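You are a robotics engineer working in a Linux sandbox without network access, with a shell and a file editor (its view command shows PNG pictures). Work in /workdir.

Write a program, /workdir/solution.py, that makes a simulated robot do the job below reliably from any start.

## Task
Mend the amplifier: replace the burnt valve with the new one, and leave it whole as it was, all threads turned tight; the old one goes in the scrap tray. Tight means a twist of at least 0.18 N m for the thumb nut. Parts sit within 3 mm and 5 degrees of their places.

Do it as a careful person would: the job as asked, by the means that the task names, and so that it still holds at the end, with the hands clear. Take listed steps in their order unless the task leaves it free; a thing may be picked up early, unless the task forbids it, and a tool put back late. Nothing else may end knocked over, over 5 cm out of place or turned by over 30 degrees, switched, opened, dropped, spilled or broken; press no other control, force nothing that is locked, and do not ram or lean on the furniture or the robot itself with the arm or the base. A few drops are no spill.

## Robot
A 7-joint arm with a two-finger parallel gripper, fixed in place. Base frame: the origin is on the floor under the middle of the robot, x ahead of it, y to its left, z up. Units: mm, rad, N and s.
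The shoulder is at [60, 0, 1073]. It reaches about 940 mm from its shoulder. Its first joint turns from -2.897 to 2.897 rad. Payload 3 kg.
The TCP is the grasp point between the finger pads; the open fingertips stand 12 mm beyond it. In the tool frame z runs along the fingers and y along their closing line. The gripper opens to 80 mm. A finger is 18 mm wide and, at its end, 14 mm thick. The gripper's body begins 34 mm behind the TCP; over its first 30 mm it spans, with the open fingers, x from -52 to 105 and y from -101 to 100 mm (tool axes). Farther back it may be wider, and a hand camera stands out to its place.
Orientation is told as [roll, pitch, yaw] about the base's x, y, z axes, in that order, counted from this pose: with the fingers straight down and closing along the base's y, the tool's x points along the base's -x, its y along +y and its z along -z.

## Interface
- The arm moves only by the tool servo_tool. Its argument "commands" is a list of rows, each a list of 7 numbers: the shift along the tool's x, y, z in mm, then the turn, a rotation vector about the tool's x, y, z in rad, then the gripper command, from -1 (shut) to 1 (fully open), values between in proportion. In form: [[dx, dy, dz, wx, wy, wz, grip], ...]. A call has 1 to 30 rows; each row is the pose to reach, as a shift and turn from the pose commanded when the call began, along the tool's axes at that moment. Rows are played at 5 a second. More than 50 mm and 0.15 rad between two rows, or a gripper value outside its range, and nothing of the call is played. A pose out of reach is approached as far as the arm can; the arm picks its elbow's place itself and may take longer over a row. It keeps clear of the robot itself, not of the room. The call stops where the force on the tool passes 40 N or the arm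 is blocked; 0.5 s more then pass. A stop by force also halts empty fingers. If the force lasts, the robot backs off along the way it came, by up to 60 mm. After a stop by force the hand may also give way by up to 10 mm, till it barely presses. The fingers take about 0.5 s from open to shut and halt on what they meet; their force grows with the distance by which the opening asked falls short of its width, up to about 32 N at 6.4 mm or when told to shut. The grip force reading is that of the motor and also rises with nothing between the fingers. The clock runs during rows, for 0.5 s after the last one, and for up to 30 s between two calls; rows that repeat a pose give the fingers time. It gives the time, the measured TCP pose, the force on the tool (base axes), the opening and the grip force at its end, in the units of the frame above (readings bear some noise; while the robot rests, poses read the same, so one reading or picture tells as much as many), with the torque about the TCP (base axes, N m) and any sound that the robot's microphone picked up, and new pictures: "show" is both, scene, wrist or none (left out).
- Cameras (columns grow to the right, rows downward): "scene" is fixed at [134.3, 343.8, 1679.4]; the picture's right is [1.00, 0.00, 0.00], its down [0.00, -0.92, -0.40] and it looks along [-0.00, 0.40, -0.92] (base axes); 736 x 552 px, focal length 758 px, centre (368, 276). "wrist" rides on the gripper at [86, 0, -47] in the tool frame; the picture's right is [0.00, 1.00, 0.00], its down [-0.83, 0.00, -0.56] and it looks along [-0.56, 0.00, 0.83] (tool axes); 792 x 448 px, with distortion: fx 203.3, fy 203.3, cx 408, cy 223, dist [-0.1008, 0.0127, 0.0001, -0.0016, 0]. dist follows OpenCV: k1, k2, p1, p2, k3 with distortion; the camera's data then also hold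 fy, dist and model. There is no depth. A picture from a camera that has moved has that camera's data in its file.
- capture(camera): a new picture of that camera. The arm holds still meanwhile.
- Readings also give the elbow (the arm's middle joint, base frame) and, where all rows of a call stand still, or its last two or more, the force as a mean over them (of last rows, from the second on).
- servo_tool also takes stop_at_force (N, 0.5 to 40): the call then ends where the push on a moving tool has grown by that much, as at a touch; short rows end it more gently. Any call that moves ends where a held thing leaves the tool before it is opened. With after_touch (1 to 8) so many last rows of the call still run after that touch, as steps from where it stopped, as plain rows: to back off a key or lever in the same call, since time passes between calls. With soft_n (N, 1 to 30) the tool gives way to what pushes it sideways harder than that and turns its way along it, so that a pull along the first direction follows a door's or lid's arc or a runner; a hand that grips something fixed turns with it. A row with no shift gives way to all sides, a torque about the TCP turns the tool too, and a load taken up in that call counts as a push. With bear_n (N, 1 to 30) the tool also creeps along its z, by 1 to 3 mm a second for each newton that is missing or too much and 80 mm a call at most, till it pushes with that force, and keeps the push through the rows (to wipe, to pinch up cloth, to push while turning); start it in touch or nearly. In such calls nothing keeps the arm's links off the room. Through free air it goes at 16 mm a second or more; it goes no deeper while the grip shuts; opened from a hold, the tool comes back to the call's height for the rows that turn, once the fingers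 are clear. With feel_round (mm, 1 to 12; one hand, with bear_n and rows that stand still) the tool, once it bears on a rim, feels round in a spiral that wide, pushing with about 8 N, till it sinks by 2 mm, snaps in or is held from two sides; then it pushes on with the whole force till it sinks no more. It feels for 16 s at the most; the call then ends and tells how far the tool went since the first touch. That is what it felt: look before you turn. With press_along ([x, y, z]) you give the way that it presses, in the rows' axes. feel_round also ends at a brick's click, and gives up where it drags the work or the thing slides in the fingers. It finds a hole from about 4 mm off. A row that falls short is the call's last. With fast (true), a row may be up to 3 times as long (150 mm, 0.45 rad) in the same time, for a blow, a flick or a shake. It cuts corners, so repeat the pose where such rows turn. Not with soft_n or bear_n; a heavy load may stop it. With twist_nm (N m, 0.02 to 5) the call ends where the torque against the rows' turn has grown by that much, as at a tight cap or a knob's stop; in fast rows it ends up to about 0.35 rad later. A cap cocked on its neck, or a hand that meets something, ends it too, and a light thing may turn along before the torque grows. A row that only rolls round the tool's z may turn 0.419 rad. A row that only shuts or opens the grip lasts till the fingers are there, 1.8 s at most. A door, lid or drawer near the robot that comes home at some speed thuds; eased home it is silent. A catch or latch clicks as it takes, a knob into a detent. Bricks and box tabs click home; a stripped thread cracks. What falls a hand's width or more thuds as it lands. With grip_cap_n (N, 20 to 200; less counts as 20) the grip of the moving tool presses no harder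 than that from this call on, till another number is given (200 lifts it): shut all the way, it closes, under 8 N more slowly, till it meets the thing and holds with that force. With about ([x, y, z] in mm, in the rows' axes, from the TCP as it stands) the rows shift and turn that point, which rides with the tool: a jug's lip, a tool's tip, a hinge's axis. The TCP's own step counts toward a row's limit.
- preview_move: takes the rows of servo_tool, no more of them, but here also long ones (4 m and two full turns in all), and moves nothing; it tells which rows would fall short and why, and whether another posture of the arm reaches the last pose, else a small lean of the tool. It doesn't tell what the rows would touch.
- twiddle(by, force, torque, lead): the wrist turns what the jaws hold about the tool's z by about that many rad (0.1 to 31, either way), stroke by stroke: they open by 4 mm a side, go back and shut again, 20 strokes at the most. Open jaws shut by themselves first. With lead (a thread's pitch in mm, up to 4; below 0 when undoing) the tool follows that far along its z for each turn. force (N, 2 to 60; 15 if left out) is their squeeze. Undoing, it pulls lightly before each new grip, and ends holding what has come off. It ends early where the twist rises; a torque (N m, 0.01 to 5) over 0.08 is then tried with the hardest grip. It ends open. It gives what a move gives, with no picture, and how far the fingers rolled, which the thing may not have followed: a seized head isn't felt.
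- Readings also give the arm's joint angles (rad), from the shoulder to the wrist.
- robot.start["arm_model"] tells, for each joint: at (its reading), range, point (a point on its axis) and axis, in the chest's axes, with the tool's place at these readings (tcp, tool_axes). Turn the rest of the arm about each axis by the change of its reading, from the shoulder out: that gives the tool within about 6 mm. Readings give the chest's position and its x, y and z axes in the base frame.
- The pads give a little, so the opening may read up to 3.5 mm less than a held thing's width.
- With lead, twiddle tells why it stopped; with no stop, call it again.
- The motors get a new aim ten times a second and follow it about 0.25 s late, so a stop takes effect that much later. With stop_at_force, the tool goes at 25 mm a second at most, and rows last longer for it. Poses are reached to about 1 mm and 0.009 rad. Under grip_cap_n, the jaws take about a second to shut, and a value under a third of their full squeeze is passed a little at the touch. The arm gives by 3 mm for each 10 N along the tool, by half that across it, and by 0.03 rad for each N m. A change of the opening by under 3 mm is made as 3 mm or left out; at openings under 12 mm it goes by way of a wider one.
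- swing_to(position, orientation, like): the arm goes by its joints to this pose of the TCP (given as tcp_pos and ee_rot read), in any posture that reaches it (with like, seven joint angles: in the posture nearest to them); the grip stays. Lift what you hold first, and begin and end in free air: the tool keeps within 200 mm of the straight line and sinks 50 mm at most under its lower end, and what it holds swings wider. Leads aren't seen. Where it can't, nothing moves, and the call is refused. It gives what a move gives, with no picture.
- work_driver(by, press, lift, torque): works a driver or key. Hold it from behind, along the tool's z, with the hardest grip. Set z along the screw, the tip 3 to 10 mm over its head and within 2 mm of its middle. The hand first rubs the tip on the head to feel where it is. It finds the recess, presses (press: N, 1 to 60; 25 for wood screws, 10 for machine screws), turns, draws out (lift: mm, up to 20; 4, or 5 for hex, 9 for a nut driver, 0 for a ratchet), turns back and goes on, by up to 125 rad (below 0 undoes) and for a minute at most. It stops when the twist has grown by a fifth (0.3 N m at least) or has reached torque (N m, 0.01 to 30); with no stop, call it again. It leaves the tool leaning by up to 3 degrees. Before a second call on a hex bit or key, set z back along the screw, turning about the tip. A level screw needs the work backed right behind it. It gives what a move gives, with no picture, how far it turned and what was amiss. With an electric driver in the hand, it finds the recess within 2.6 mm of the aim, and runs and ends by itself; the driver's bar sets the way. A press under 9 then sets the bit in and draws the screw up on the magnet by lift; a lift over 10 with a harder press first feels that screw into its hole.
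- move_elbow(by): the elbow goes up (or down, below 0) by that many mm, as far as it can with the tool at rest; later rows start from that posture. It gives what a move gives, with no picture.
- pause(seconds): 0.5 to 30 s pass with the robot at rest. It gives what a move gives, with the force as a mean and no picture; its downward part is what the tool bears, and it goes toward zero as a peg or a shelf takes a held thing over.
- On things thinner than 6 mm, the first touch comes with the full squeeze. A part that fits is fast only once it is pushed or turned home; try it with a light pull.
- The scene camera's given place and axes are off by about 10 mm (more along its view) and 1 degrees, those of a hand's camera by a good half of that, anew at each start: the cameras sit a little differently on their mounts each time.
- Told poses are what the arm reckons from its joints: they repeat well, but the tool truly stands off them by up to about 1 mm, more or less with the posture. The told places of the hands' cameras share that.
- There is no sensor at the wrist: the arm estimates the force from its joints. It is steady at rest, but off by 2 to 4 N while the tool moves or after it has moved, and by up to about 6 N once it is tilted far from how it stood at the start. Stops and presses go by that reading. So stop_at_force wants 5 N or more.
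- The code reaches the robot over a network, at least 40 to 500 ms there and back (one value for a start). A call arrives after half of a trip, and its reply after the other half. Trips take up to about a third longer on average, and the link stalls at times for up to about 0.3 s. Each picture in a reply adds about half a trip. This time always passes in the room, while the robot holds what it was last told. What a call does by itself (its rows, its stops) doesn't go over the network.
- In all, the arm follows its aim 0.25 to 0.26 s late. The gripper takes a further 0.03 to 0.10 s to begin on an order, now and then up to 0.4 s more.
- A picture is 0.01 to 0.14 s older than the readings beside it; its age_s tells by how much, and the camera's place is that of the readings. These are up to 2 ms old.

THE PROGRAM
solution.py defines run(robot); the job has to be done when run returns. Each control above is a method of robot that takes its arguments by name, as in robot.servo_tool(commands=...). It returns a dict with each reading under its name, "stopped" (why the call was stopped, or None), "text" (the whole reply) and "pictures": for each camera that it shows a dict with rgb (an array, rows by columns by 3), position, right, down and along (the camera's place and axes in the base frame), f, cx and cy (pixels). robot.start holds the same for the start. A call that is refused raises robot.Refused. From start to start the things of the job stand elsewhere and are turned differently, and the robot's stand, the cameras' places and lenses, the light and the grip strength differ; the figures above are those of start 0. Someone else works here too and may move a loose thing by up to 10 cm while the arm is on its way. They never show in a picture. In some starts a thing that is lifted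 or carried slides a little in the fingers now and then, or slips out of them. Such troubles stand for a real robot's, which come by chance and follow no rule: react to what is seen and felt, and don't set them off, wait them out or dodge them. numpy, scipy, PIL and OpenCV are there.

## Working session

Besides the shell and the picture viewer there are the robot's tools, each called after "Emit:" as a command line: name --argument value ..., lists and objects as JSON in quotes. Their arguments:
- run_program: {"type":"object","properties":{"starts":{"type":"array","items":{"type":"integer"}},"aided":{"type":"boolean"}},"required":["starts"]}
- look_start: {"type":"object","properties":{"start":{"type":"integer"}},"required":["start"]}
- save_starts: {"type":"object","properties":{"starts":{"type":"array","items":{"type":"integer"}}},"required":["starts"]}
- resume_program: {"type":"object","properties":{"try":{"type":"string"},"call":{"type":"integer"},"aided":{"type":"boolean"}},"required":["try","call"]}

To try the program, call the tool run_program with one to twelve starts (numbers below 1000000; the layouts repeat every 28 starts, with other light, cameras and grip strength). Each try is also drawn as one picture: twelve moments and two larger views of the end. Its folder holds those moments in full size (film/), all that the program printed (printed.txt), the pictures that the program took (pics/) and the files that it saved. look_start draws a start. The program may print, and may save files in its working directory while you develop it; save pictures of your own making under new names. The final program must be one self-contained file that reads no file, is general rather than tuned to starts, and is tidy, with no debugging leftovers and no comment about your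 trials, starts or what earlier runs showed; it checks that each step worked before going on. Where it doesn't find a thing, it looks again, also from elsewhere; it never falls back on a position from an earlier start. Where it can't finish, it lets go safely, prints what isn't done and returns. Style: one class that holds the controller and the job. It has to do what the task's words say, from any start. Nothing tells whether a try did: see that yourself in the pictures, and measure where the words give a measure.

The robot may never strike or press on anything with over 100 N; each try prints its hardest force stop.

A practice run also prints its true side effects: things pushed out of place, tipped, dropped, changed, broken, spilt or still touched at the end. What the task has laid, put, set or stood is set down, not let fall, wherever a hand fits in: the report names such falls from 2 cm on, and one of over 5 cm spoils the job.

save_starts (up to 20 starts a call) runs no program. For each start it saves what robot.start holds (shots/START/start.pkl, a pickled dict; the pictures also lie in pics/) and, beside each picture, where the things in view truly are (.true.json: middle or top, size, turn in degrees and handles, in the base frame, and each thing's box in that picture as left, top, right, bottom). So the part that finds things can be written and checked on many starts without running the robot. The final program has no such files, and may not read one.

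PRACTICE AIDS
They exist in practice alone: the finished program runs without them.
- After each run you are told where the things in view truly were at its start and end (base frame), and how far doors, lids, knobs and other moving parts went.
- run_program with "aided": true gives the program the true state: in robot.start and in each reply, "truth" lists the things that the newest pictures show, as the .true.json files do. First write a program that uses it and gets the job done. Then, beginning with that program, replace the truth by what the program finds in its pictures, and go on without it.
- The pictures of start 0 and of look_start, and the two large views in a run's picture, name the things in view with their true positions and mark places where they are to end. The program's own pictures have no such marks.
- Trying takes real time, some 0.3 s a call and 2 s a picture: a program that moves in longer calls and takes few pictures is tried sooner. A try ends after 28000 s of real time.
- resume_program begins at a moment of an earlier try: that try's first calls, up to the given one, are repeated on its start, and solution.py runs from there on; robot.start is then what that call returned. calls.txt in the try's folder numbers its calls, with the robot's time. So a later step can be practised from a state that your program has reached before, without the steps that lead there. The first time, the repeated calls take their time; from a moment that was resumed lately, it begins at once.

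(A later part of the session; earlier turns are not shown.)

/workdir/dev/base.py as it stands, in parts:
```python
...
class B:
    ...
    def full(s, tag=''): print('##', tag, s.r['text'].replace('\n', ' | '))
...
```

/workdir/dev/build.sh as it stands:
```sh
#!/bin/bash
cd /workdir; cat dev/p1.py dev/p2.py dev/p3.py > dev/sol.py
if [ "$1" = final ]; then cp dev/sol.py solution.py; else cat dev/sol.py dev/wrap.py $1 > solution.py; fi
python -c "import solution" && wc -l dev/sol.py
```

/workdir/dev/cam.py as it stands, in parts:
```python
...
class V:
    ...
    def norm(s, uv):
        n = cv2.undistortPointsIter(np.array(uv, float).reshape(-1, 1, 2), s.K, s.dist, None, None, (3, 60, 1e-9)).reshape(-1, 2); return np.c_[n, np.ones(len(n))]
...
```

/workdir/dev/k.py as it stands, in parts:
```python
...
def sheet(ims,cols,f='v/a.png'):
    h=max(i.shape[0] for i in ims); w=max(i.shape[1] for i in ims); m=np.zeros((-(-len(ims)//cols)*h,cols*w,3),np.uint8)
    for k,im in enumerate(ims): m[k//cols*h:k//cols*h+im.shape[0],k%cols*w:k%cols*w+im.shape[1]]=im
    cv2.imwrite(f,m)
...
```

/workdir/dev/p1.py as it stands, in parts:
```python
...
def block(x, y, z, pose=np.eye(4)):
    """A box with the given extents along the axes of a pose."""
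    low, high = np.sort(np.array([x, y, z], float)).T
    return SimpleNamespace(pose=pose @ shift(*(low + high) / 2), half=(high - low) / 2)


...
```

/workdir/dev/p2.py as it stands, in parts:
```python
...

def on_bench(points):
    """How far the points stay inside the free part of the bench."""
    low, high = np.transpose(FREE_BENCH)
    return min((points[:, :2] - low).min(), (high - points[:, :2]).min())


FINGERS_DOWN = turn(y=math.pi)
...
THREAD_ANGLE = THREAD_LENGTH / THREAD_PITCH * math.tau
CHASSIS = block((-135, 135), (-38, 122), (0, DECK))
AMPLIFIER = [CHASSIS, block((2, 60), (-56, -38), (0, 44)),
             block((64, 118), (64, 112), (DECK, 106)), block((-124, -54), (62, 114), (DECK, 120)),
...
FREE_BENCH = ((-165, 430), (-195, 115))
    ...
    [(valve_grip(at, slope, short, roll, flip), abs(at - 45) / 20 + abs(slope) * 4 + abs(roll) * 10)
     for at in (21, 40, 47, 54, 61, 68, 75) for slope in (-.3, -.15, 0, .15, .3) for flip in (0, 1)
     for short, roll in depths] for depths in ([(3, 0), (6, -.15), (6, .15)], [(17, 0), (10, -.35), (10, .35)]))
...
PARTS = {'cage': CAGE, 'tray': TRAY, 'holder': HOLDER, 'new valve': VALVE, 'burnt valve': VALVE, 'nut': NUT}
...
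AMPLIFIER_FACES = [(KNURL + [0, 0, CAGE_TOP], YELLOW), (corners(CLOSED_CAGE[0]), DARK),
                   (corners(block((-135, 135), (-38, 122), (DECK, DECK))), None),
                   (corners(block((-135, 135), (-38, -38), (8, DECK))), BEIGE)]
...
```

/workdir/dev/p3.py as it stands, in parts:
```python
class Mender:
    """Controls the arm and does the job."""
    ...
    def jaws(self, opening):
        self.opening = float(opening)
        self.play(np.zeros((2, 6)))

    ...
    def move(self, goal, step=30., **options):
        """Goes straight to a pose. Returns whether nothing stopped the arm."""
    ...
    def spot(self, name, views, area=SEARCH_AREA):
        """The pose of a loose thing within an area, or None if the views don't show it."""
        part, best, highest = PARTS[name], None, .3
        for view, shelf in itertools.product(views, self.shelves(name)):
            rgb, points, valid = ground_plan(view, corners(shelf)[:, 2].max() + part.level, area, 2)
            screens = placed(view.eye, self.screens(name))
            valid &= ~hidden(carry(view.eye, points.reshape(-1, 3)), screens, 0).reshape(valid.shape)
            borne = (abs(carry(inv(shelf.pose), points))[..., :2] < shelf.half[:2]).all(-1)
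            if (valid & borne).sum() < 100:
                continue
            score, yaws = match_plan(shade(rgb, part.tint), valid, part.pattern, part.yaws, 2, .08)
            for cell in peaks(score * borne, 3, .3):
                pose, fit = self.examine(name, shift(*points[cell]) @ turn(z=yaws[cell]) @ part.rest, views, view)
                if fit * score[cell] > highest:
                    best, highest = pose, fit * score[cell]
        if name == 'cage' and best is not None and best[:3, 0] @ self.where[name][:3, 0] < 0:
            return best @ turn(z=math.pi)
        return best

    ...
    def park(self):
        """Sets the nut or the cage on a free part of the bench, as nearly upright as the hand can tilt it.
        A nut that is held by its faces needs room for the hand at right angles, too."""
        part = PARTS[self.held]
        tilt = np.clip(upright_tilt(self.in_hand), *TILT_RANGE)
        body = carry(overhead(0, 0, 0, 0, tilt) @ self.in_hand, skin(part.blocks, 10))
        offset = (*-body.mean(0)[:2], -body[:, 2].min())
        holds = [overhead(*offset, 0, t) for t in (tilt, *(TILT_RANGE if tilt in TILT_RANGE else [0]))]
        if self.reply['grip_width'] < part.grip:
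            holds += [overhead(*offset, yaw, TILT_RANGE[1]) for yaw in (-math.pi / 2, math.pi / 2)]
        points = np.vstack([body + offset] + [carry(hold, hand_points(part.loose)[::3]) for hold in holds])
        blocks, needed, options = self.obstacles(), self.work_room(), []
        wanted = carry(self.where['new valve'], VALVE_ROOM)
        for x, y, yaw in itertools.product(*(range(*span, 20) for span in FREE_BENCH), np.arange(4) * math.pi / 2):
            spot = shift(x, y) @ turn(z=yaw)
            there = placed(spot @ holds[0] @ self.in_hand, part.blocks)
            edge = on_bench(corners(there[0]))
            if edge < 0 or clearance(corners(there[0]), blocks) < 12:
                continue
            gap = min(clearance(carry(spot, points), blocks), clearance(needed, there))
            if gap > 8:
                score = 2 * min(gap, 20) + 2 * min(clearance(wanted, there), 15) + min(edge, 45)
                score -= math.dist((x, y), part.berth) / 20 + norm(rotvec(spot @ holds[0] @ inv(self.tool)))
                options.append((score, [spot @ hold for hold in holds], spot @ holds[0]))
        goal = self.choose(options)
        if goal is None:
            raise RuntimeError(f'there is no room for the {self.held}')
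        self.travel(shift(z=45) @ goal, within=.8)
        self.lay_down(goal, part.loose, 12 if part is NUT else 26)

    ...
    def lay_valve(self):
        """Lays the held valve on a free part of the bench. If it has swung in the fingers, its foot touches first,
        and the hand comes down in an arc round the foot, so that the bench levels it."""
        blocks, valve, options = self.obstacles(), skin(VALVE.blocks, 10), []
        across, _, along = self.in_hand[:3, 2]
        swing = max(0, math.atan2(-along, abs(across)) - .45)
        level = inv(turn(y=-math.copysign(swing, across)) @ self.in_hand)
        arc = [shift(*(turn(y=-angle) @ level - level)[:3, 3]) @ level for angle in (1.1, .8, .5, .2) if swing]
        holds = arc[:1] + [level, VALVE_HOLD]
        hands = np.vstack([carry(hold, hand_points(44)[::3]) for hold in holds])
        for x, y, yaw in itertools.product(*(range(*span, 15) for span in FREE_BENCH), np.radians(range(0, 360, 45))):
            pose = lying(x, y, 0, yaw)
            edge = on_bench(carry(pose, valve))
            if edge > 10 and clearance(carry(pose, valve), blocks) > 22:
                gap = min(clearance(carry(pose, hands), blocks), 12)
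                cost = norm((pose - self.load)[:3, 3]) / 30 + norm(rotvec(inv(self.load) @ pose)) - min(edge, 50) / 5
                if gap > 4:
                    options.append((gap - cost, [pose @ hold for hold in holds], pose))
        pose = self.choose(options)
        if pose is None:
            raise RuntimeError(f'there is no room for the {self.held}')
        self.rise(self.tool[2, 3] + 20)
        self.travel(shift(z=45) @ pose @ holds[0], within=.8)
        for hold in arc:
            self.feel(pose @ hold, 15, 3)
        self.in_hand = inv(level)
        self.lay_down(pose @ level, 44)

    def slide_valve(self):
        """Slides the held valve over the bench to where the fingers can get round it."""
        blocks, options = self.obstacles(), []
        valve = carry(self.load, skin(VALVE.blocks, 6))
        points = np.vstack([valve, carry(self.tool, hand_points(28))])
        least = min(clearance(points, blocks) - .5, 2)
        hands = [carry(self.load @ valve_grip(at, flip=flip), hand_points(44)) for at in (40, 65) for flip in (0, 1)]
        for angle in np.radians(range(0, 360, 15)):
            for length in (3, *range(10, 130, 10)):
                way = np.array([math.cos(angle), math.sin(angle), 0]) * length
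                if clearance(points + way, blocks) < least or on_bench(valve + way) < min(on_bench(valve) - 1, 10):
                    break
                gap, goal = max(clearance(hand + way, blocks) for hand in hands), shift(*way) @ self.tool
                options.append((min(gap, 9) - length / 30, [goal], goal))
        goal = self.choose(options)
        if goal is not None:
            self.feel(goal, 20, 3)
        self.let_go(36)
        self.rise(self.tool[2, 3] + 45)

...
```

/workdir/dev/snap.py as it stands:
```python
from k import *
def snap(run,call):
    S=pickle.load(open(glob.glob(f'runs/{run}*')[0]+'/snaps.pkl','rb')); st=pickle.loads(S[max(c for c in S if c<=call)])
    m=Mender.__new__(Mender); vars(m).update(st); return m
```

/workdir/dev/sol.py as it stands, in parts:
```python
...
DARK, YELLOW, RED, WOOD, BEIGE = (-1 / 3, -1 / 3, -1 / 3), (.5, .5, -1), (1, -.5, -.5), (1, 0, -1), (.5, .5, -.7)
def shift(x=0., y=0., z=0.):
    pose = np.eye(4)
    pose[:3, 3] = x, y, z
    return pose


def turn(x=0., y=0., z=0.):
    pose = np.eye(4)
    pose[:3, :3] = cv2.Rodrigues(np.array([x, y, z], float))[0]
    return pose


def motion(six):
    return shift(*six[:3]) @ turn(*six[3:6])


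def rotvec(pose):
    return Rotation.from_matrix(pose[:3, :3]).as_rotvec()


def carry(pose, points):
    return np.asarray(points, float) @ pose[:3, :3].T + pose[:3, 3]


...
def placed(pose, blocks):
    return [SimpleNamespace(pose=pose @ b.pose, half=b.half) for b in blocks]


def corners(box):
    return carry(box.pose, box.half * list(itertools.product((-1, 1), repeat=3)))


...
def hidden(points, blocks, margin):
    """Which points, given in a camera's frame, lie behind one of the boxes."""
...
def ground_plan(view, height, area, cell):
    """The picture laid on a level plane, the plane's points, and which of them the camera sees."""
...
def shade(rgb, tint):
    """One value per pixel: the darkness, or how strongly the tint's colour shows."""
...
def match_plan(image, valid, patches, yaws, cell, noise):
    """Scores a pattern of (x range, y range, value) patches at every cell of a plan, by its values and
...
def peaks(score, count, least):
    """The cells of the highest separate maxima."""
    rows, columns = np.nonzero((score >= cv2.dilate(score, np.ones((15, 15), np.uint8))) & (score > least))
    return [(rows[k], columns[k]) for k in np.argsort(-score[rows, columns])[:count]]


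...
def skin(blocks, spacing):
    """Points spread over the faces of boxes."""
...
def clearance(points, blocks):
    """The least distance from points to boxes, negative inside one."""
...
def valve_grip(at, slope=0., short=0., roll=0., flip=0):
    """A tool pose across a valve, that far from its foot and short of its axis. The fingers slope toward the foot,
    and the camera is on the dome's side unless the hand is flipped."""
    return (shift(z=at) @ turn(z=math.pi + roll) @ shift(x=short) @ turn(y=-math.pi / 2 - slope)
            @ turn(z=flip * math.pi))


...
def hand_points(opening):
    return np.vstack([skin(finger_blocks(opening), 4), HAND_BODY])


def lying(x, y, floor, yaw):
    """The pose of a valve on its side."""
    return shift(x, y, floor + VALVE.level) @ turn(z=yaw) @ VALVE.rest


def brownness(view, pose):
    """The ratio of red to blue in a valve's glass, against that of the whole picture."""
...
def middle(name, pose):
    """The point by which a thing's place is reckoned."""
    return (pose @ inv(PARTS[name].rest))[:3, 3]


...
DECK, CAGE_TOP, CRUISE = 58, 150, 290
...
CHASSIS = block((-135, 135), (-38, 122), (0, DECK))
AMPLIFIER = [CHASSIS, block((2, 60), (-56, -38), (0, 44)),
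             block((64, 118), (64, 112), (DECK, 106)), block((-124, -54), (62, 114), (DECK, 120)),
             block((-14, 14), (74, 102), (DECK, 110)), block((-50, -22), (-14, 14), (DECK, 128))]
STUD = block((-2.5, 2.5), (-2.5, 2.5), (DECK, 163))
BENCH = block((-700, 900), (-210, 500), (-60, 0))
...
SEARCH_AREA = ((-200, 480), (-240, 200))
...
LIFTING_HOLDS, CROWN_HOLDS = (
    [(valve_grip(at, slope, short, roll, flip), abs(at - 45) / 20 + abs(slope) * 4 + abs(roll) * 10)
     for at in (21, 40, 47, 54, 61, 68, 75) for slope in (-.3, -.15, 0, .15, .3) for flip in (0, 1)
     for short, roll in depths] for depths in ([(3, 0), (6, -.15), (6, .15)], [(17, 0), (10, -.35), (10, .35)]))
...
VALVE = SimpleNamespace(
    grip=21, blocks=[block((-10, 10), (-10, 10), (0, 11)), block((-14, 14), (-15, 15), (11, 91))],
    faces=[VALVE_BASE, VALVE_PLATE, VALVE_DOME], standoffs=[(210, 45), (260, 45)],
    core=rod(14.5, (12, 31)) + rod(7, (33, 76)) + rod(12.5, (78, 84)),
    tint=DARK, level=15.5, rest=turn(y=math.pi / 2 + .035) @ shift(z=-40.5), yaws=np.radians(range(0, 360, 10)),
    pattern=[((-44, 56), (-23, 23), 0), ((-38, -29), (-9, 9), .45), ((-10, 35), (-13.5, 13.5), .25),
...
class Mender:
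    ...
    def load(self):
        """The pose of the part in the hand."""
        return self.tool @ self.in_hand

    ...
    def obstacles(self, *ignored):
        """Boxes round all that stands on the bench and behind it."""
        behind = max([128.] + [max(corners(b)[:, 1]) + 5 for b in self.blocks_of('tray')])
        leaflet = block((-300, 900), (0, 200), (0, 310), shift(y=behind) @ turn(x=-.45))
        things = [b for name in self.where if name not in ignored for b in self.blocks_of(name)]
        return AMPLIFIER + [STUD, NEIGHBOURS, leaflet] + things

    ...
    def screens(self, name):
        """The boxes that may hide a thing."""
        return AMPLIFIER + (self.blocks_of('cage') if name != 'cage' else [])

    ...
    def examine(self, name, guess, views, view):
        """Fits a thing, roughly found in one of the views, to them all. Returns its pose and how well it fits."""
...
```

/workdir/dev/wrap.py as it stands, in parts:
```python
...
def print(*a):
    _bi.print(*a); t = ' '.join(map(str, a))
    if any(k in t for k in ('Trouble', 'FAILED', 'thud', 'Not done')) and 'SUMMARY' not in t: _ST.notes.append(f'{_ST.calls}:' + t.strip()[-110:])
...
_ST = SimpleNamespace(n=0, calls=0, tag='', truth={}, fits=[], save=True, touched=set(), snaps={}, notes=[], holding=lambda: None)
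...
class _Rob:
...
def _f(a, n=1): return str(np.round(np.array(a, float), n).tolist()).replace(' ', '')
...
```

```bash
cd /workdir && grep -v "spot \(tray\|holder\|nut\|cage\)" runs/068_start82/printed.txt | cut -c1-170 | head -130
```

```text
215 t655 > pull_valve []
215 t655 > survey []
Trouble: the new valve does not show in its socket.
227 t688 > recover []
229 t692 > survey []
235 t701 > search []
243 t727 > locate ['new valve']
   247 spot new valve [-17.8,49.1,74.8] err [-1.0,-1.4,0.6] tilt 94 vs 92.0
   251 spot new valve None
   255 spot new valve [-19.2,48.6,75.1] err [-0.9,-0.2,0.9] tilt 94 vs 92.0
   259 spot new valve None
   261 spot new valve [-19.9,48.8,75.0] err [-1.6,0.0,0.8] tilt 94 vs 92.0
   265 spot new valve None
   267 spot new valve [-19.6,49.2,75.0] err [-1.3,0.4,0.8] tilt 94 vs 92.0
   271 spot new valve None
   273 spot new valve [443.9,-169.0,16.9] err [435.3,-142.5,-57.3] tilt 94 vs 92.0
   278 spot new valve None
   280 spot new valve [443.9,-169.0,16.9] err [435.3,-142.5,-57.3] tilt 94 vs 92.0
   284 spot new valve None
   287 spot new valve [-18.0,48.9,74.9] err [-0.7,-0.9,0.7] tilt 94 vs 92.0
   292 spot new valve None
Trouble: the new valve was not found.
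292 t870 > recover []
294 t876 > survey []
   298 spot new valve [-19.0,48.7,74.9] err [-0.7,-0.1,0.7] tilt 94 vs 92.0
298 t881 > take_valve []
298 t881 > locate ['new valve']
   302 spot new valve [-18.3,49.3,74.8] err [-1.4,-0.9,0.6] tilt 94 vs 92.0
   302 spot new valve [-19.2,48.1,74.7] err [-0.5,-0.2,0.5] tilt 94 vs 92.0
Trouble: the fingers have no room round the new valve.
302 t910 > recover []
304 t935 > survey []
   308 spot new valve [-19.1,48.7,75.0] err [-0.8,-0.1,0.8] tilt 94 vs 92.0
308 t940 > take_valve []
308 t940 > locate ['new valve']
   312 spot new valve None
   316 spot new valve [-19.0,48.5,75.0] err [-0.6,-0.2,0.8] tilt 94 vs 92.0
   320 spot new valve None
   322 spot new valve [-19.7,48.6,74.9] err [-1.3,-0.0,0.7] tilt 94 vs 92.0
   326 spot new valve None
   328 spot new valve [-19.2,48.8,74.9] err [-1.2,-0.3,0.8] tilt 94 vs 92.0
   332 spot new valve None
   334 spot new valve [-19.4,49.4,74.9] err [-1.6,-0.0,0.8] tilt 94 vs 92.0
   338 spot new valve None
   340 spot new valve None
   342 spot new valve [-18.4,48.6,74.8] err [-0.5,-0.7,0.6] tilt 94 vs 92.0
   347 spot new valve None
Trouble: the new valve was not found.
347 t1082 > recover []
349 t1088 > survey []
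   353 spot new valve [-18.4,48.7,74.9] err [-0.1,-0.1,0.7] tilt 94 vs 92.0
353 t1092 > take_valve []
353 t1092 > locate ['new valve']
   357 spot new valve None
   361 spot new valve [-18.9,48.0,75.0] err [-0.4,-0.6,0.8] tilt 94 vs 92.0
   365 spot new valve None
   367 spot new valve [-19.7,48.4,74.9] err [-1.2,-0.2,0.7] tilt 94 vs 92.0
   371 spot new valve [-18.1,49.6,74.8] err [-1.3,-0.8,0.6] tilt 94 vs 92.0
   371 spot new valve [-18.9,48.3,74.7] err [-0.3,-0.2,0.5] tilt 94 vs 92.0
Trouble: the fingers have no room round the new valve.
371 t1159 > recover []
373 t1181 > survey []
   377 spot new valve [-18.6,48.2,75.0] err [-0.2,-0.4,0.8] tilt 94 vs 92.0
377 t1186 > take_valve []
377 t1186 > locate ['new valve']
   381 spot new valve None
   385 spot new valve [-18.5,48.3,74.9] err [-0.2,-0.5,0.7] tilt 94 vs 92.0
   389 spot new valve None
   391 spot new valve [-18.8,49.0,74.9] err [-0.7,-0.1,0.7] tilt 94 vs 92.0
   395 spot new valve [-18.8,48.0,74.8] err [-0.2,-0.4,0.6] tilt 94 vs 92.0
   395 spot new valve None
Trouble: the fingers have no room round the new valve.
395 t1243 > recover []
397 t1264 > survey []
   401 spot new valve [-19.1,48.3,75.0] err [-0.7,-0.4,0.8] tilt 94 vs 92.0
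401 t1269 > take_valve []
401 t1269 > locate ['new valve']
   405 spot new valve None
   409 spot new valve [-18.6,48.5,74.9] err [-0.3,-0.3,0.7] tilt 94 vs 92.0
   413 spot new valve None
   415 spot new valve [-19.0,48.9,74.9] err [-0.8,0.0,0.7] tilt 94 vs 92.0
   419 spot new valve None
   421 spot new valve [-20.9,48.2,75.0] err [-2.1,-0.0,0.8] tilt 94 vs 92.0
   425 spot new valve None
   427 spot new valve None
   430 spot new valve [-17.4,51.0,74.9] err [-3.2,-1.8,0.7] tilt 94 vs 92.0
   434 spot new valve [-18.1,49.5,74.8] err [-1.4,-1.1,0.6] tilt 94 vs 92.0
   434 spot new valve None
   438 confirm new valve share 0.63 err [-0.4,-0.6,0.4] tilt 94 vs 92.0
   441 feel False at [37.7,-2.7,88.9] goal [37.3,-2.6,89.0] F [1.0, 0.4, -1.6]
442 t1418 > slide_valve []
   ! 443 servo_tool stopped in row 10: the held thing left the tool; the commanded pose is now the measured one [] [595.9, -219.8, 829.9] 21.2
Trouble: the new valve slipped out of the fingers.
443 t1422 > recover []
445 t1426 > survey []
   449 spot new valve None
449 t1432 > search []
449 t1432 > locate ['new valve']
   449 spot new valve None
   455 spot new valve None
   457 spot new valve [1.8,50.6,74.9] err [-0.4,-0.2,0.7] tilt 92 vs 92.0
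   461 spot new valve None
   463 spot new valve [5.0,52.1,74.9] err [-3.5,-1.0,0.7] tilt 92 vs 92.0
   467 spot new valve None
   469 spot new valve None
   472 spot new valve [1.6,51.0,74.9] err [-0.2,0.3,0.7] tilt 92 vs 92.0
   476 spot new valve [2.9,51.2,74.8] err [-0.9,-0.3,0.6] tilt 92 vs 92.0
476 t1537 > take_valve []
476 t1537 > locate ['new valve']
   480 spot new valve None
   484 spot new valve [2.0,50.3,74.9] err [-0.7,-0.7,0.7] tilt 92 vs 92.0
   488 spot new valve [3.4,51.3,74.8] err [-1.0,-0.4,0.6] tilt 92 vs 92.0
   488 spot new valve None
   492 confirm new valve share 0.57 err [0.0,0.3,0.7] tilt 92 vs 92.0
   497 feel False at [32.8,-17.4,89.3] goal [32.4,-18.1,89.2] F [1.3, -1.1, 0.0]
500 t1609 > slide_valve []
   501 feel False at [50.1,-85.5,88.5] goal [50.2,-85.4,89.2] F [1.5, -0.8, -0.7]
   502 let_go tool [50.2,-85.4,88.7]
503 t1617 > take_valve []
503 t1617 > locate ['new valve']
   507 spot new valve [-64.5,-79.8,16.9] err [-0.2,-0.5,0.7] tilt 92 vs 92.0
   511 spot new valve [-64.6,-80.0,16.8] err [-0.3,-0.5,0.6] tilt 92 vs 92.0
   511 spot new valve [-64.6,-80.0,16.8] err [-0.3,-0.5,0.6] tilt 92 vs 92.0
511 t1632 > take_cage []
511 t1632 > locate ['cage']
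   519 confirm cage share 0.93 err [-0.8,-0.2,0.1] tilt 0 vs 0.0
   524 feel False at [-85.3,-135.2,76.8] goal [-85.3,-135.0,76.7] F [1.8, -1.7, 0.7]
   526 measure_load cage share 0.88 moved [0.5,0.0,-0.6] [0.0,-0.4,0.0] w 54.0 err [-0.4,-0.4,0.7] tilt 0 vs 0.4
528 t1670 > park []
   533 feel False at [375.2,-95.8,87.9] goal [375.0,-94.5,88.4] F [1.5, -3.0, -2.0]
```

```bash
cd /workdir && cat > /tmp/a.py <<'E'
import sys; sys.path.insert(0,'dev')
from snap import *
m=snap('068_start82',302); print(m.where['new valve'])
rng=np.random.default_rng(0); valve=skin(VALVE.blocks,6)
blocks=m.obstacles('new valve')
def holds(slopes,depths): return [(valve_grip(at,s,sh,r,f),abs(s)*4+abs(r)*10) for at in (21,40,47,54,61,68,75) for s in slopes for f in (0,1) for sh,r in depths]
sets=dict(now=[h for h in LIFTING_HOLDS],steep=holds((-.8,-.55,.55,.8),[(3,0),(6,-.15),(6,.15)]),roll=holds((-.8,-.55,-.3,0,.3,.55,.8),[(6,-.3),(6,.3)]),crown=CROWN_HOLDS)
pts=hand_points(36)[::2]
poses=[m.where['new valve']]
while len(poses)<60:
    p=lying(rng.uniform(-40,125),rng.uniform(-30,110),DECK,rng.uniform(0,6.28))
    if clearance(carry(p,valve),blocks[2:])>0 and norm((middle('new valve',p)-(36,0,73)))<85: poses.append(p)
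im=np.full((500,800,3),255,np.uint8); px=lambda q:(int(400+2*q[0]),int(350-2*q[1]))
for b in AMPLIFIER+[STUD]: c=corners(b); cv2.rectangle(im,px(c.min(0)),px(c.max(0)),(0,0,0))
cnt={k:0 for k in sets}; cum={k:0 for k in sets}
for p in poses:
    ok={k:any(clearance(carry(p@h,pts),blocks)>1.5 for h,_ in H) for k,H in sets.items()}
    first=next((k for k in sets if ok[k]),None)
    for k in sets: cnt[k]+=ok[k]; cum[k]+=first==k
    col={'now':(0,160,0),'steep':(255,0,0),'roll':(255,0,255),'crown':(0,160,255),None:(0,0,255)}[first]
    cv2.line(im,px(p[:3,3]),px(carry(p,[0,0,91])),col,2); cv2.circle(im,px(p[:3,3]),4,col,-1)
    if p is poses[0]: print(ok)
print(cnt,cum); cv2.imwrite('v/a.png',im)
E
time python /tmp/a.py
```

```text
[[ -0.03   0.66   0.75 -19.2 ]
 [  0.02   0.75  -0.66  48.14]
 [ -1.    -0.    -0.03  74.73]
 [  0.     0.     0.     1.  ]]
{'now': False, 'steep': False, 'roll': False, 'crown': False}
{'now': 44, 'steep': 32, 'roll': 16, 'crown': 50} {'now': 44, 'steep': 2, 'roll': 0, 'crown': 4}
real	0m35.369s
user	0m35.377s
sys	0m0.100s
```

View /workdir/v/a.png

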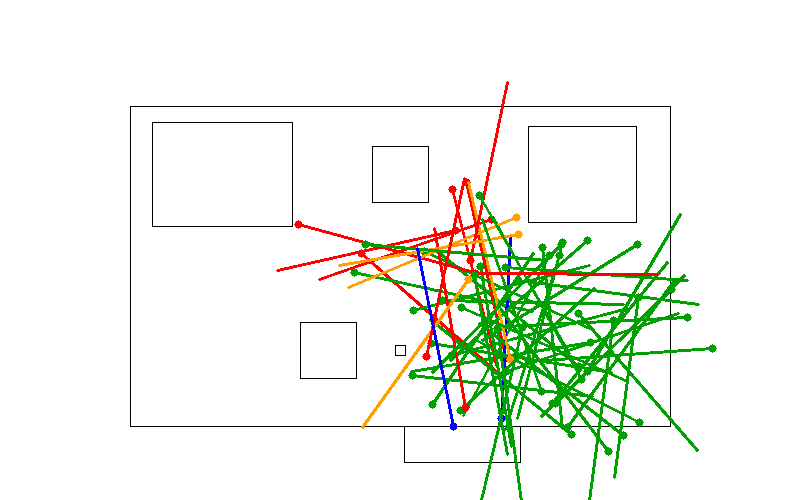

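```bash
cd /workdir && cat > /tmp/a.py <<'E'
import sys; sys.path.insert(0,'dev')
from snap import *
m=snap('068_start82',302); true=m.where['new valve']
P=load('068_start82')
ps=[p for p in P if 243<p.call<=260]
ims=[]
for p in ps:
    v=p.v; place=middle('new valve',true)
    rgb,points,valid=ground_plan(v,DECK+VALVE.level,[(c-150,c+150) for c in place[:2]],2)
    valid&=~hidden(carry(v.eye,points.reshape(-1,3)),placed(v.eye,m.screens('new valve')),0).reshape(valid.shape)
    score,yaws=match_plan(shade(rgb,DARK),valid,VALVE.pattern,VALVE.yaws,2,.08)
    s=score[70:81,70:81].max(); pose,fit=m.examine('new valve',true,[v],v)
    print(p.call,p.stack[-3:],round(s,2),round(fit,2),brownness(v,pose))
    im=(255*(rgb[::-1,:,::-1]/255)**.6*(.4+.6*valid[::-1,:,None])).astype(np.uint8); ims.append(cv2.resize(im,None,fx=3,fy=3))
sheet(ims,4)
E
time python /tmp/a.py
```

```text
245 ['look_round', '<genexpr>', 'look_from'] 0.36 0.77 0.9285447
247 ['look_round', '<genexpr>', 'look_from'] 0.46 0.63 0.92564946
249 ['look_round', '<genexpr>', 'look_from'] 0.48 0.83 0.9438911
251 ['look_round', '<genexpr>', 'look_from'] 0.43 0.88 0.93519264
253 ['look_round', '<genexpr>', 'look_from'] 0.42 0.85 0.9207727
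255 ['look_round', '<genexpr>', 'look_from'] 0.43 0.99 0.93162125
257 ['look_round', '<genexpr>', 'look_from'] 0.48 0.61 0.94223064
259 ['look_round', '<genexpr>', 'look_from'] 0.42 0.88 0.9308313
real	0m5.867s
user	0m5.111s
sys	0m0.924s
```

View /workdir/v/a.png

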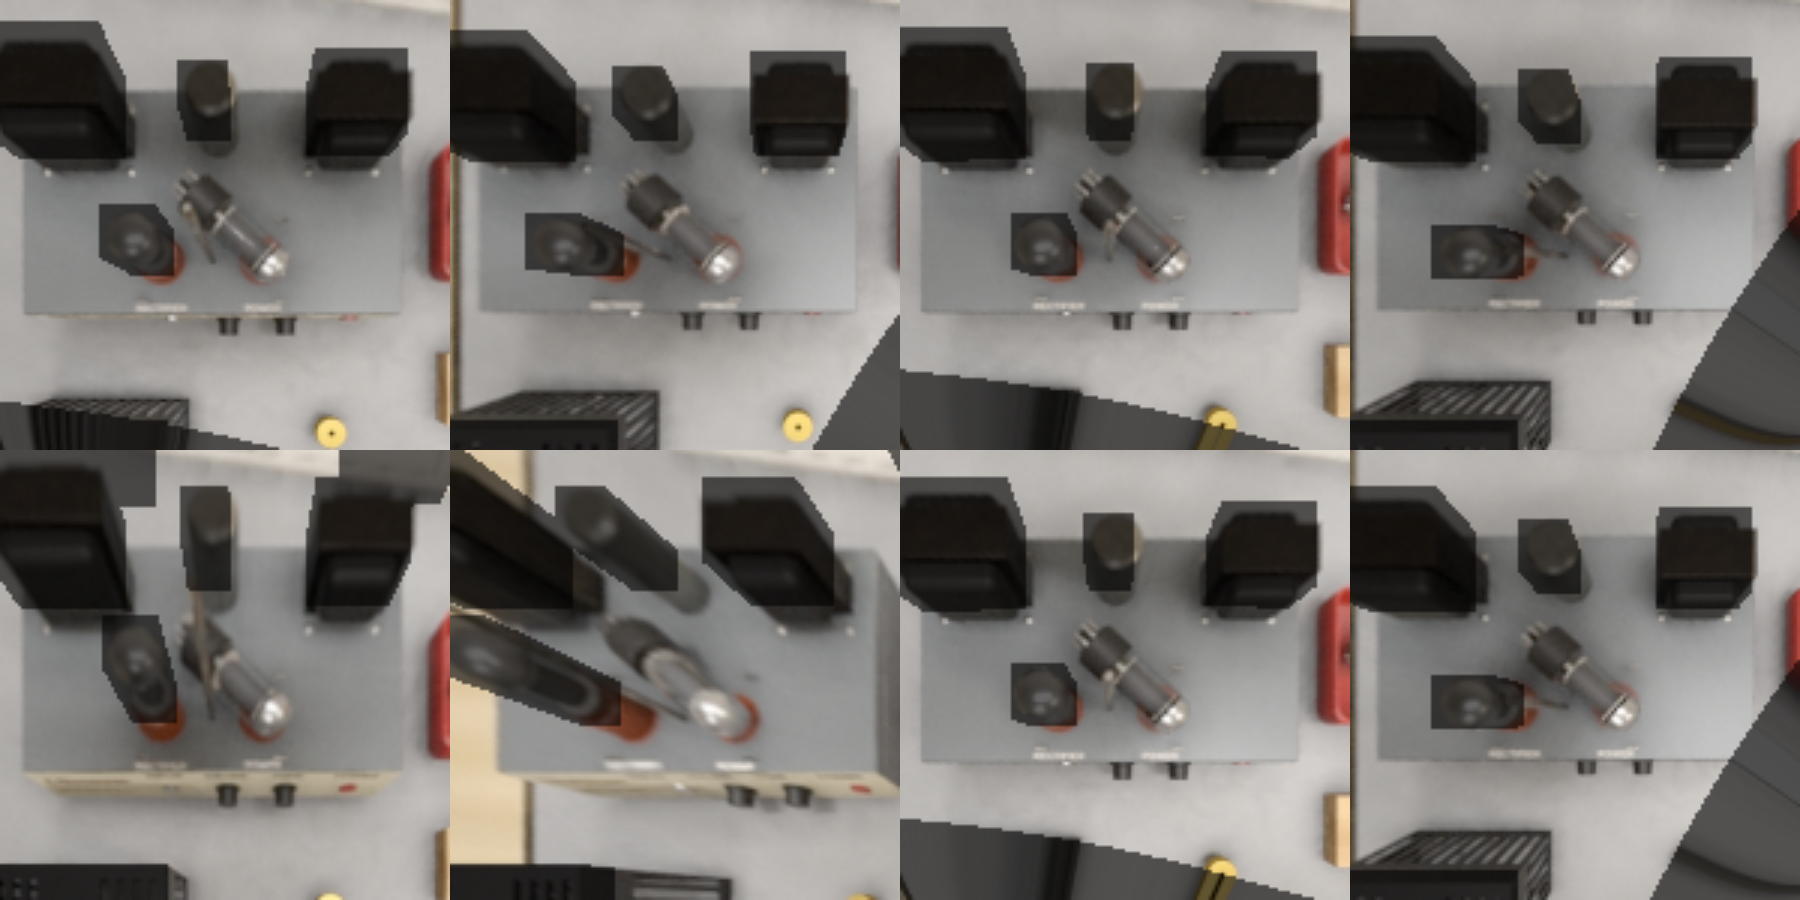

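```bash
cd /workdir && cat > /tmp/a.py <<'E'
import sys; sys.path.insert(0,'dev')
from snap import *
m=snap('068_start82',302); true=m.where['new valve']
P=load('068_start82'); name='new valve'
place=middle(name,true); print(place, math.atan2(true[1,2],true[0,2]))
for calls in ((249,251),(253,255),(257,259),(271,273)):
  views=[p.v for p in P if p.call in calls]
  for v in views:
   for shelf in (CHASSIS,BENCH):
    rgb,points,valid=ground_plan(v,corners(shelf)[:,2].max()+VALVE.level,[(c-150,c+150) for c in place[:2]] if calls[0]<270 else SEARCH_AREA,2)
    valid&=~hidden(carry(v.eye,points.reshape(-1,3)),placed(v.eye,m.screens(name)),0).reshape(valid.shape)
    borne = (abs(carry(inv(shelf.pose), points))[..., :2] < shelf.half[:2]).all(-1)
    score,yaws=match_plan(shade(rgb,DARK),valid,VALVE.pattern,VALVE.yaws,2,.08)
    for cell in peaks(score*borne,3,.3):
        pose,fit=m.examine(name,shift(*points[cell]) @ turn(z=yaws[cell]) @ VALVE.rest,views,v)
        print(calls,points[cell],round(yaws[cell],2),round(score[cell],2),round(fit,2),round(fit*score[cell],2),middle(name,pose))
E
time python /tmp/a.py
```

```text
[11.24 21.46 73.31] -0.7196905475316656
(249, 251) [ 3.24  7.46 73.5 ] 5.59 0.48 0.37 0.18 [ 2.81  8.43 73.53]
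(249, 251) [133.24  31.46  73.5 ] 4.89 0.43 0.0 0.0 [145.66  37.15  73.51]
(249, 251) [-0.76 53.46 73.5 ] 1.22 0.35 0.35 0.12 [-0.03 53.75 73.51]
(249, 251) [-2.76 11.46 73.5 ] 5.59 0.48 0.37 0.18 [ 2.81  8.43 73.53]
(249, 251) [-6.76 39.46 73.5 ] 1.22 0.44 0.23 0.1 [-11.14  42.93  73.51]
(249, 251) [-82.76 -24.54  73.5 ] 6.11 0.32 0.18 0.06 [-79.9  -20.28  73.51]
(249, 251) [ -52.76 -108.54   15.5 ] 6.11 0.32 0.54 0.17 [ -55.29 -112.8    15.49]
(253, 255) [ -2.76 -16.54  73.5 ] 3.84 0.46 0.0 0.0 [-13.21  -5.39  73.51]
(253, 255) [-2.76 51.46 73.5 ] 1.22 0.43 0.4 0.17 [-0.54 51.51 73.54]
(253, 255) [ 1.24 13.46 73.5 ] 2.27 0.42 0.35 0.15 [ 3.88  6.35 73.55]
(253, 255) [-40.76 -52.54  15.5 ] 3.14 0.36 0.23 0.08 [-50.31 -44.3   15.5 ]
(253, 255) [-90.76 -54.54  15.5 ] 3.14 0.33 0.24 0.08 [-81.72 -41.23  15.5 ]
(253, 255) [ 93.24 -54.54  15.5 ] 0.0 0.32 0.32 0.11 [ 86.25 -42.43  15.49]
(253, 255) [ 1.24 35.46 73.5 ] 5.93 0.52 0.84 0.43 [10.89 21.5  73.71]
(253, 255) [-32.76  55.46  73.5 ] 5.59 0.44 0.33 0.15 [-44.49  65.15  73.52]
(253, 255) [ 1.24 59.46 73.5 ] 0.7 0.42 0.38 0.16 [ 5.45 54.69 73.42]
(253, 255) [141.24  -2.54  15.5 ] 4.71 0.35 0.34 0.12 [131.62   2.68  15.49]
(253, 255) [ -28.76 -116.54   15.5 ] 2.79 0.33 0.25 0.08 [ -40.47 -114.59   15.5 ]
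(253, 255) [-68.76 -52.54  15.5 ] 3.14 0.3 0.22 0.07 [-79.   -41.56  15.49]
(257, 259) [ 7.24 21.46 73.5 ] 5.41 0.48 0.7 0.34 [10.72 21.48 73.36]
(257, 259) [133.24  33.46  73.5 ] 4.89 0.44 0.0 0.0 [145.36  37.58  73.51]
(257, 259) [29.24 11.46 73.5 ] 0.87 0.34 0.3 0.1 [38.83 21.39 73.53]
(257, 259) [-2.76 11.46 73.5 ] 5.59 0.5 0.45 0.22 [ 2.77  7.79 73.55]
(257, 259) [-6.76 39.46 73.5 ] 1.22 0.43 0.29 0.13 [-11.77  42.63  73.52]
(257, 259) [-84.76 -26.54  73.5 ] 3.14 0.33 0.2 0.06 [-88.25 -30.14  73.48]
(257, 259) [ -56.76 -108.54   15.5 ] 6.11 0.32 0.54 0.17 [ -55.3  -112.57   15.49]
(271, 273) [-2.  12.  73.5] 5.59 0.49 0.51 0.25 [ 2.39  8.55 73.6 ]
(271, 273) [-4.  38.  73.5] 0.87 0.43 0.29 0.13 [-6.18 49.09 73.49]
(271, 273) [-90.  -24.   73.5] 6.11 0.32 0.2 0.06 [-80.09 -16.11  73.55]
(271, 273) [170.   58.   15.5] 1.4 0.41 0.0 0.0 [177.18  47.1   15.51]
(271, 273) [ -26.  -130.    15.5] 4.89 0.31 0.47 0.15 [ -29.61 -132.05   15.49]
(271, 273) [ -52.  -108.    15.5] 6.11 0.3 0.49 0.15 [ -55.45 -111.82   15.5 ]
(271, 273) [28.  18.  73.5] 0.87 0.45 0.39 0.18 [33.45 24.57 73.54]
(271, 273) [ -2.  -12.   73.5] 3.84 0.41 0.24 0.1 [-11.35  -8.98  73.58]
(271, 273) [24.  -4.  73.5] 5.59 0.38 0.26 0.1 [16.68  4.82 73.52]
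(271, 273) [216.   52.   15.5] 3.49 0.55 0.0 0.0 [225.54  47.65  15.52]
(271, 273) [ 456.  -124.    15.5] 1.4 0.5 0.61 0.31 [ 450.03 -129.03   15.51]
(271, 273) [260.   56.   15.5] 0.0 0.49 0.0 0.0 [264.2   45.92  15.52]
real	0m13.655s
user	0m14.070s
sys	0m0.812s
```

```bash
cd /workdir && cat > /tmp/e.py <<'E'
def sub(f,a,b):
    s=open(f).read(); assert s.count(a)==1,(a,s.count(a)); open(f,'w').write(s.replace(a,b))
P2,P3='dev/p2.py','dev/p3.py'
sub(P3,'''        part, best, highest = PARTS[name], None, .3
''','''        part, best, highest = PARTS[name], None, .3
        guesses = [(self.where[name], .45, view) for view in views[:1] if part is VALVE and name in self.where]
''')
sub(P3,'''            for cell in peaks(score * borne, 3, .3):
                pose, fit = self.examine(name, shift(*points[cell]) @ turn(z=yaws[cell]) @ part.rest, views, view)
                if fit * score[cell] > highest:
                    best, highest = pose, fit * score[cell]
''','''            guesses += [(shift(*points[cell]) @ turn(z=yaws[cell]) @ part.rest, score[cell], view)
                        for cell in peaks(score * borne, 3, .3)]
        for guess, promise, view in guesses:
            pose, fit = self.examine(name, guess, views, view)
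            if fit * promise > highest:
                best, highest = pose, fit * promise
''')
sub(P2,'''def on_bench(points):
    """How far the points stay inside the free part of the bench."""
    low, high = np.transpose(FREE_BENCH)
''','''def margin(points, area):
    """How far the points stay inside a level area."""
    low, high = np.transpose(area)
''')
sub(P2,'''CHASSIS = block((-135, 135), (-38, 122), (0, DECK))
''','''DECK_AREA = ((-135, 135), (-38, 122))
CHASSIS = block(*DECK_AREA, (0, DECK))
''')
sub(P2,'''(corners(block((-135, 135), (-38, 122), (DECK, DECK))), None)''','''(corners(block(*DECK_AREA, (DECK, DECK))), None)''')
sub(P2,'''for slope in (-.3, -.15, 0, .15, .3) for flip''','''for slope in (-.55, -.3, -.15, 0, .15, .3, .55) for flip''')
sub(P3,'edge = on_bench(corners(there[0]))','edge = margin(corners(there[0]), FREE_BENCH)')
sub(P3,'edge = on_bench(carry(pose, valve))','edge = margin(carry(pose, valve), FREE_BENCH)')
sub(P3,'''        """Slides the held valve over the bench to where the fingers can get round it."""
        blocks, options = self.obstacles(), []
''','''        """Slides the held valve over the bench or the deck to where the fingers can get round it."""
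        blocks, area, options = self.obstacles(), DECK_AREA if self.load[2, 3] > DECK else FREE_BENCH, []
''')
sub(P3,'''        least = min(clearance(points, blocks) - .5, 2)
''','''        least, edge = min(clearance(points, blocks) - .5, 2), min(margin(valve, area) - 1, 10)
''')
sub(P3,'''on_bench(valve + way) < min(on_bench(valve) - 1, 10):''','''margin(valve + way, area) < edge:''')
E
python /tmp/e.py; grep -n "margin" dev/p1.py dev/p2.py dev/p3.py | cut -c1-140; grep -n on_bench dev/dry.py dev/wrap.py; grep -n "def valve_hold" -A12 dev/p3.py
```

```text
dev/p1.py:63:def hidden(points, blocks, margin):
dev/p1.py:70:        near, far = (-box.half - margin - eye) / ray, (box.half + margin - eye) / ray
dev/p1.py:72:        covered |= (enter < leave) & (leave > 0) & (enter < 1 - 4 * (margin + 1) / norm(ray, axis=1))
dev/p2.py:96:def margin(points, area):
dev/p3.py:632:            edge = margin(corners(there[0]), FREE_BENCH)
dev/p3.py:949:            edge = margin(carry(pose, valve), FREE_BENCH)
dev/p3.py:970:        least, edge = min(clearance(points, blocks) - .5, 2), min(margin(valve, area) - 1, 10)
dev/p3.py:975:                if clearance(points + way, blocks) < least or margin(valve + way, area) < edge:
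901:    def valve_hold(self, name, holds, least):
902-        """The best of (hold, cost) pairs for a lying valve that scores at least so much, and its opening; or None."""
903-        blocks, options = self.obstacles(name), []
904-        for opening in (36, 44):
905-            points = hand_points(opening)
906-            for hold, cost in holds:
907-                goal = self.where[name] @ hold
908-                gap = min(clearance(carry(goal, points), blocks), opening / 2 - 14)
909-                if gap > least:
910-                    options.append((gap - cost, [goal], (hold, opening)))
911-        return self.choose(options)
912-
913-    def take_valve(self):
```

```bash
cd /workdir && sed -i 's/def margin(/def leeway(/; s/for slope in (-.55, -.3, -.15, 0, .15, .3, .55)/for slope in (-.45, -.3, -.15, 0, .15, .3, .45)/' dev/p2.py && sed -i 's/margin(/leeway(/g' dev/p3.py && cat > dev/inject.py <<'E'


# ======== practice-only: drop parts on purpose to exercise the recovery ========
_plain = _Rob.__getattr__
def _inject(s, name):
    call = _plain(s, name)
    def f(**kw):
        m = _ST.m
        key = m and m.held and (m.held, 'new valve' in m.fitted)
        if _ST.busy or name not in ('servo_tool', 'swing_to') or key not in _ST.plan or kw.get('stop_at_force') or kw.get('bear_n'): return call(**kw)
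        if name == 'servo_tool':
            way = np.array(kw['commands'][-1]); goal = m.tool @ motion(way[:6])
        else:
            goal = shift(*kw['position']); goal[:3, :3] = Rotation.from_euler('xyz', kw['orientation']).as_matrix(); goal = inv(m.frame) @ goal @ FINGERS_DOWN
        d = norm((goal - m.tool)[:3, 3])
        if d < _ST.plan[key]:
            _ST.plan[key] -= d; return call(**kw)
        _ST.busy = True
        way = inv(m.tool) @ goal; m.move(m.tool @ motion(np.r_[way[:3, 3], rotvec(way)] * _ST.plan.pop(key) / d))
        print('   DROP', m.held, 'load at', _f(m.load[:3, 3]), 'axis', _f(m.load[:3, 2])); _ST.notes.append(f'DROP {m.held} {_f(m.load[:3, 3], 0)}')
        keep = m.opening; m.jaws(m.reply['grip_width'] + 6); m.jaws(keep)
        _ST.busy = False
        return dict(m.reply, stopped='dropped')
    return f
_Rob.__getattr__ = _inject
_run = run
_ST.m = None; _ST.busy = False
_init = Mender.__init__
def _new(s, robot):
    _init(s, robot); _ST.m = s
    rng = np.random.default_rng(int(robot.start['pictures']['wrist']['rgb'].sum()))
    keys = [('nut', False), ('cage', False), ('burnt valve', False), ('new valve', False), ('cage', True), ('nut', True)]
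    _ST.plan = {keys[k]: rng.uniform(10, 400) for k in KEYS(rng)}
    print('PLAN', _ST.plan)
Mender.__init__ = _new
KEYS = lambda rng: [rng.choice([0, 5]), 2, 3]
E
dev/build.sh dev/inject.py
```

```text
1578 dev/sol.py
```

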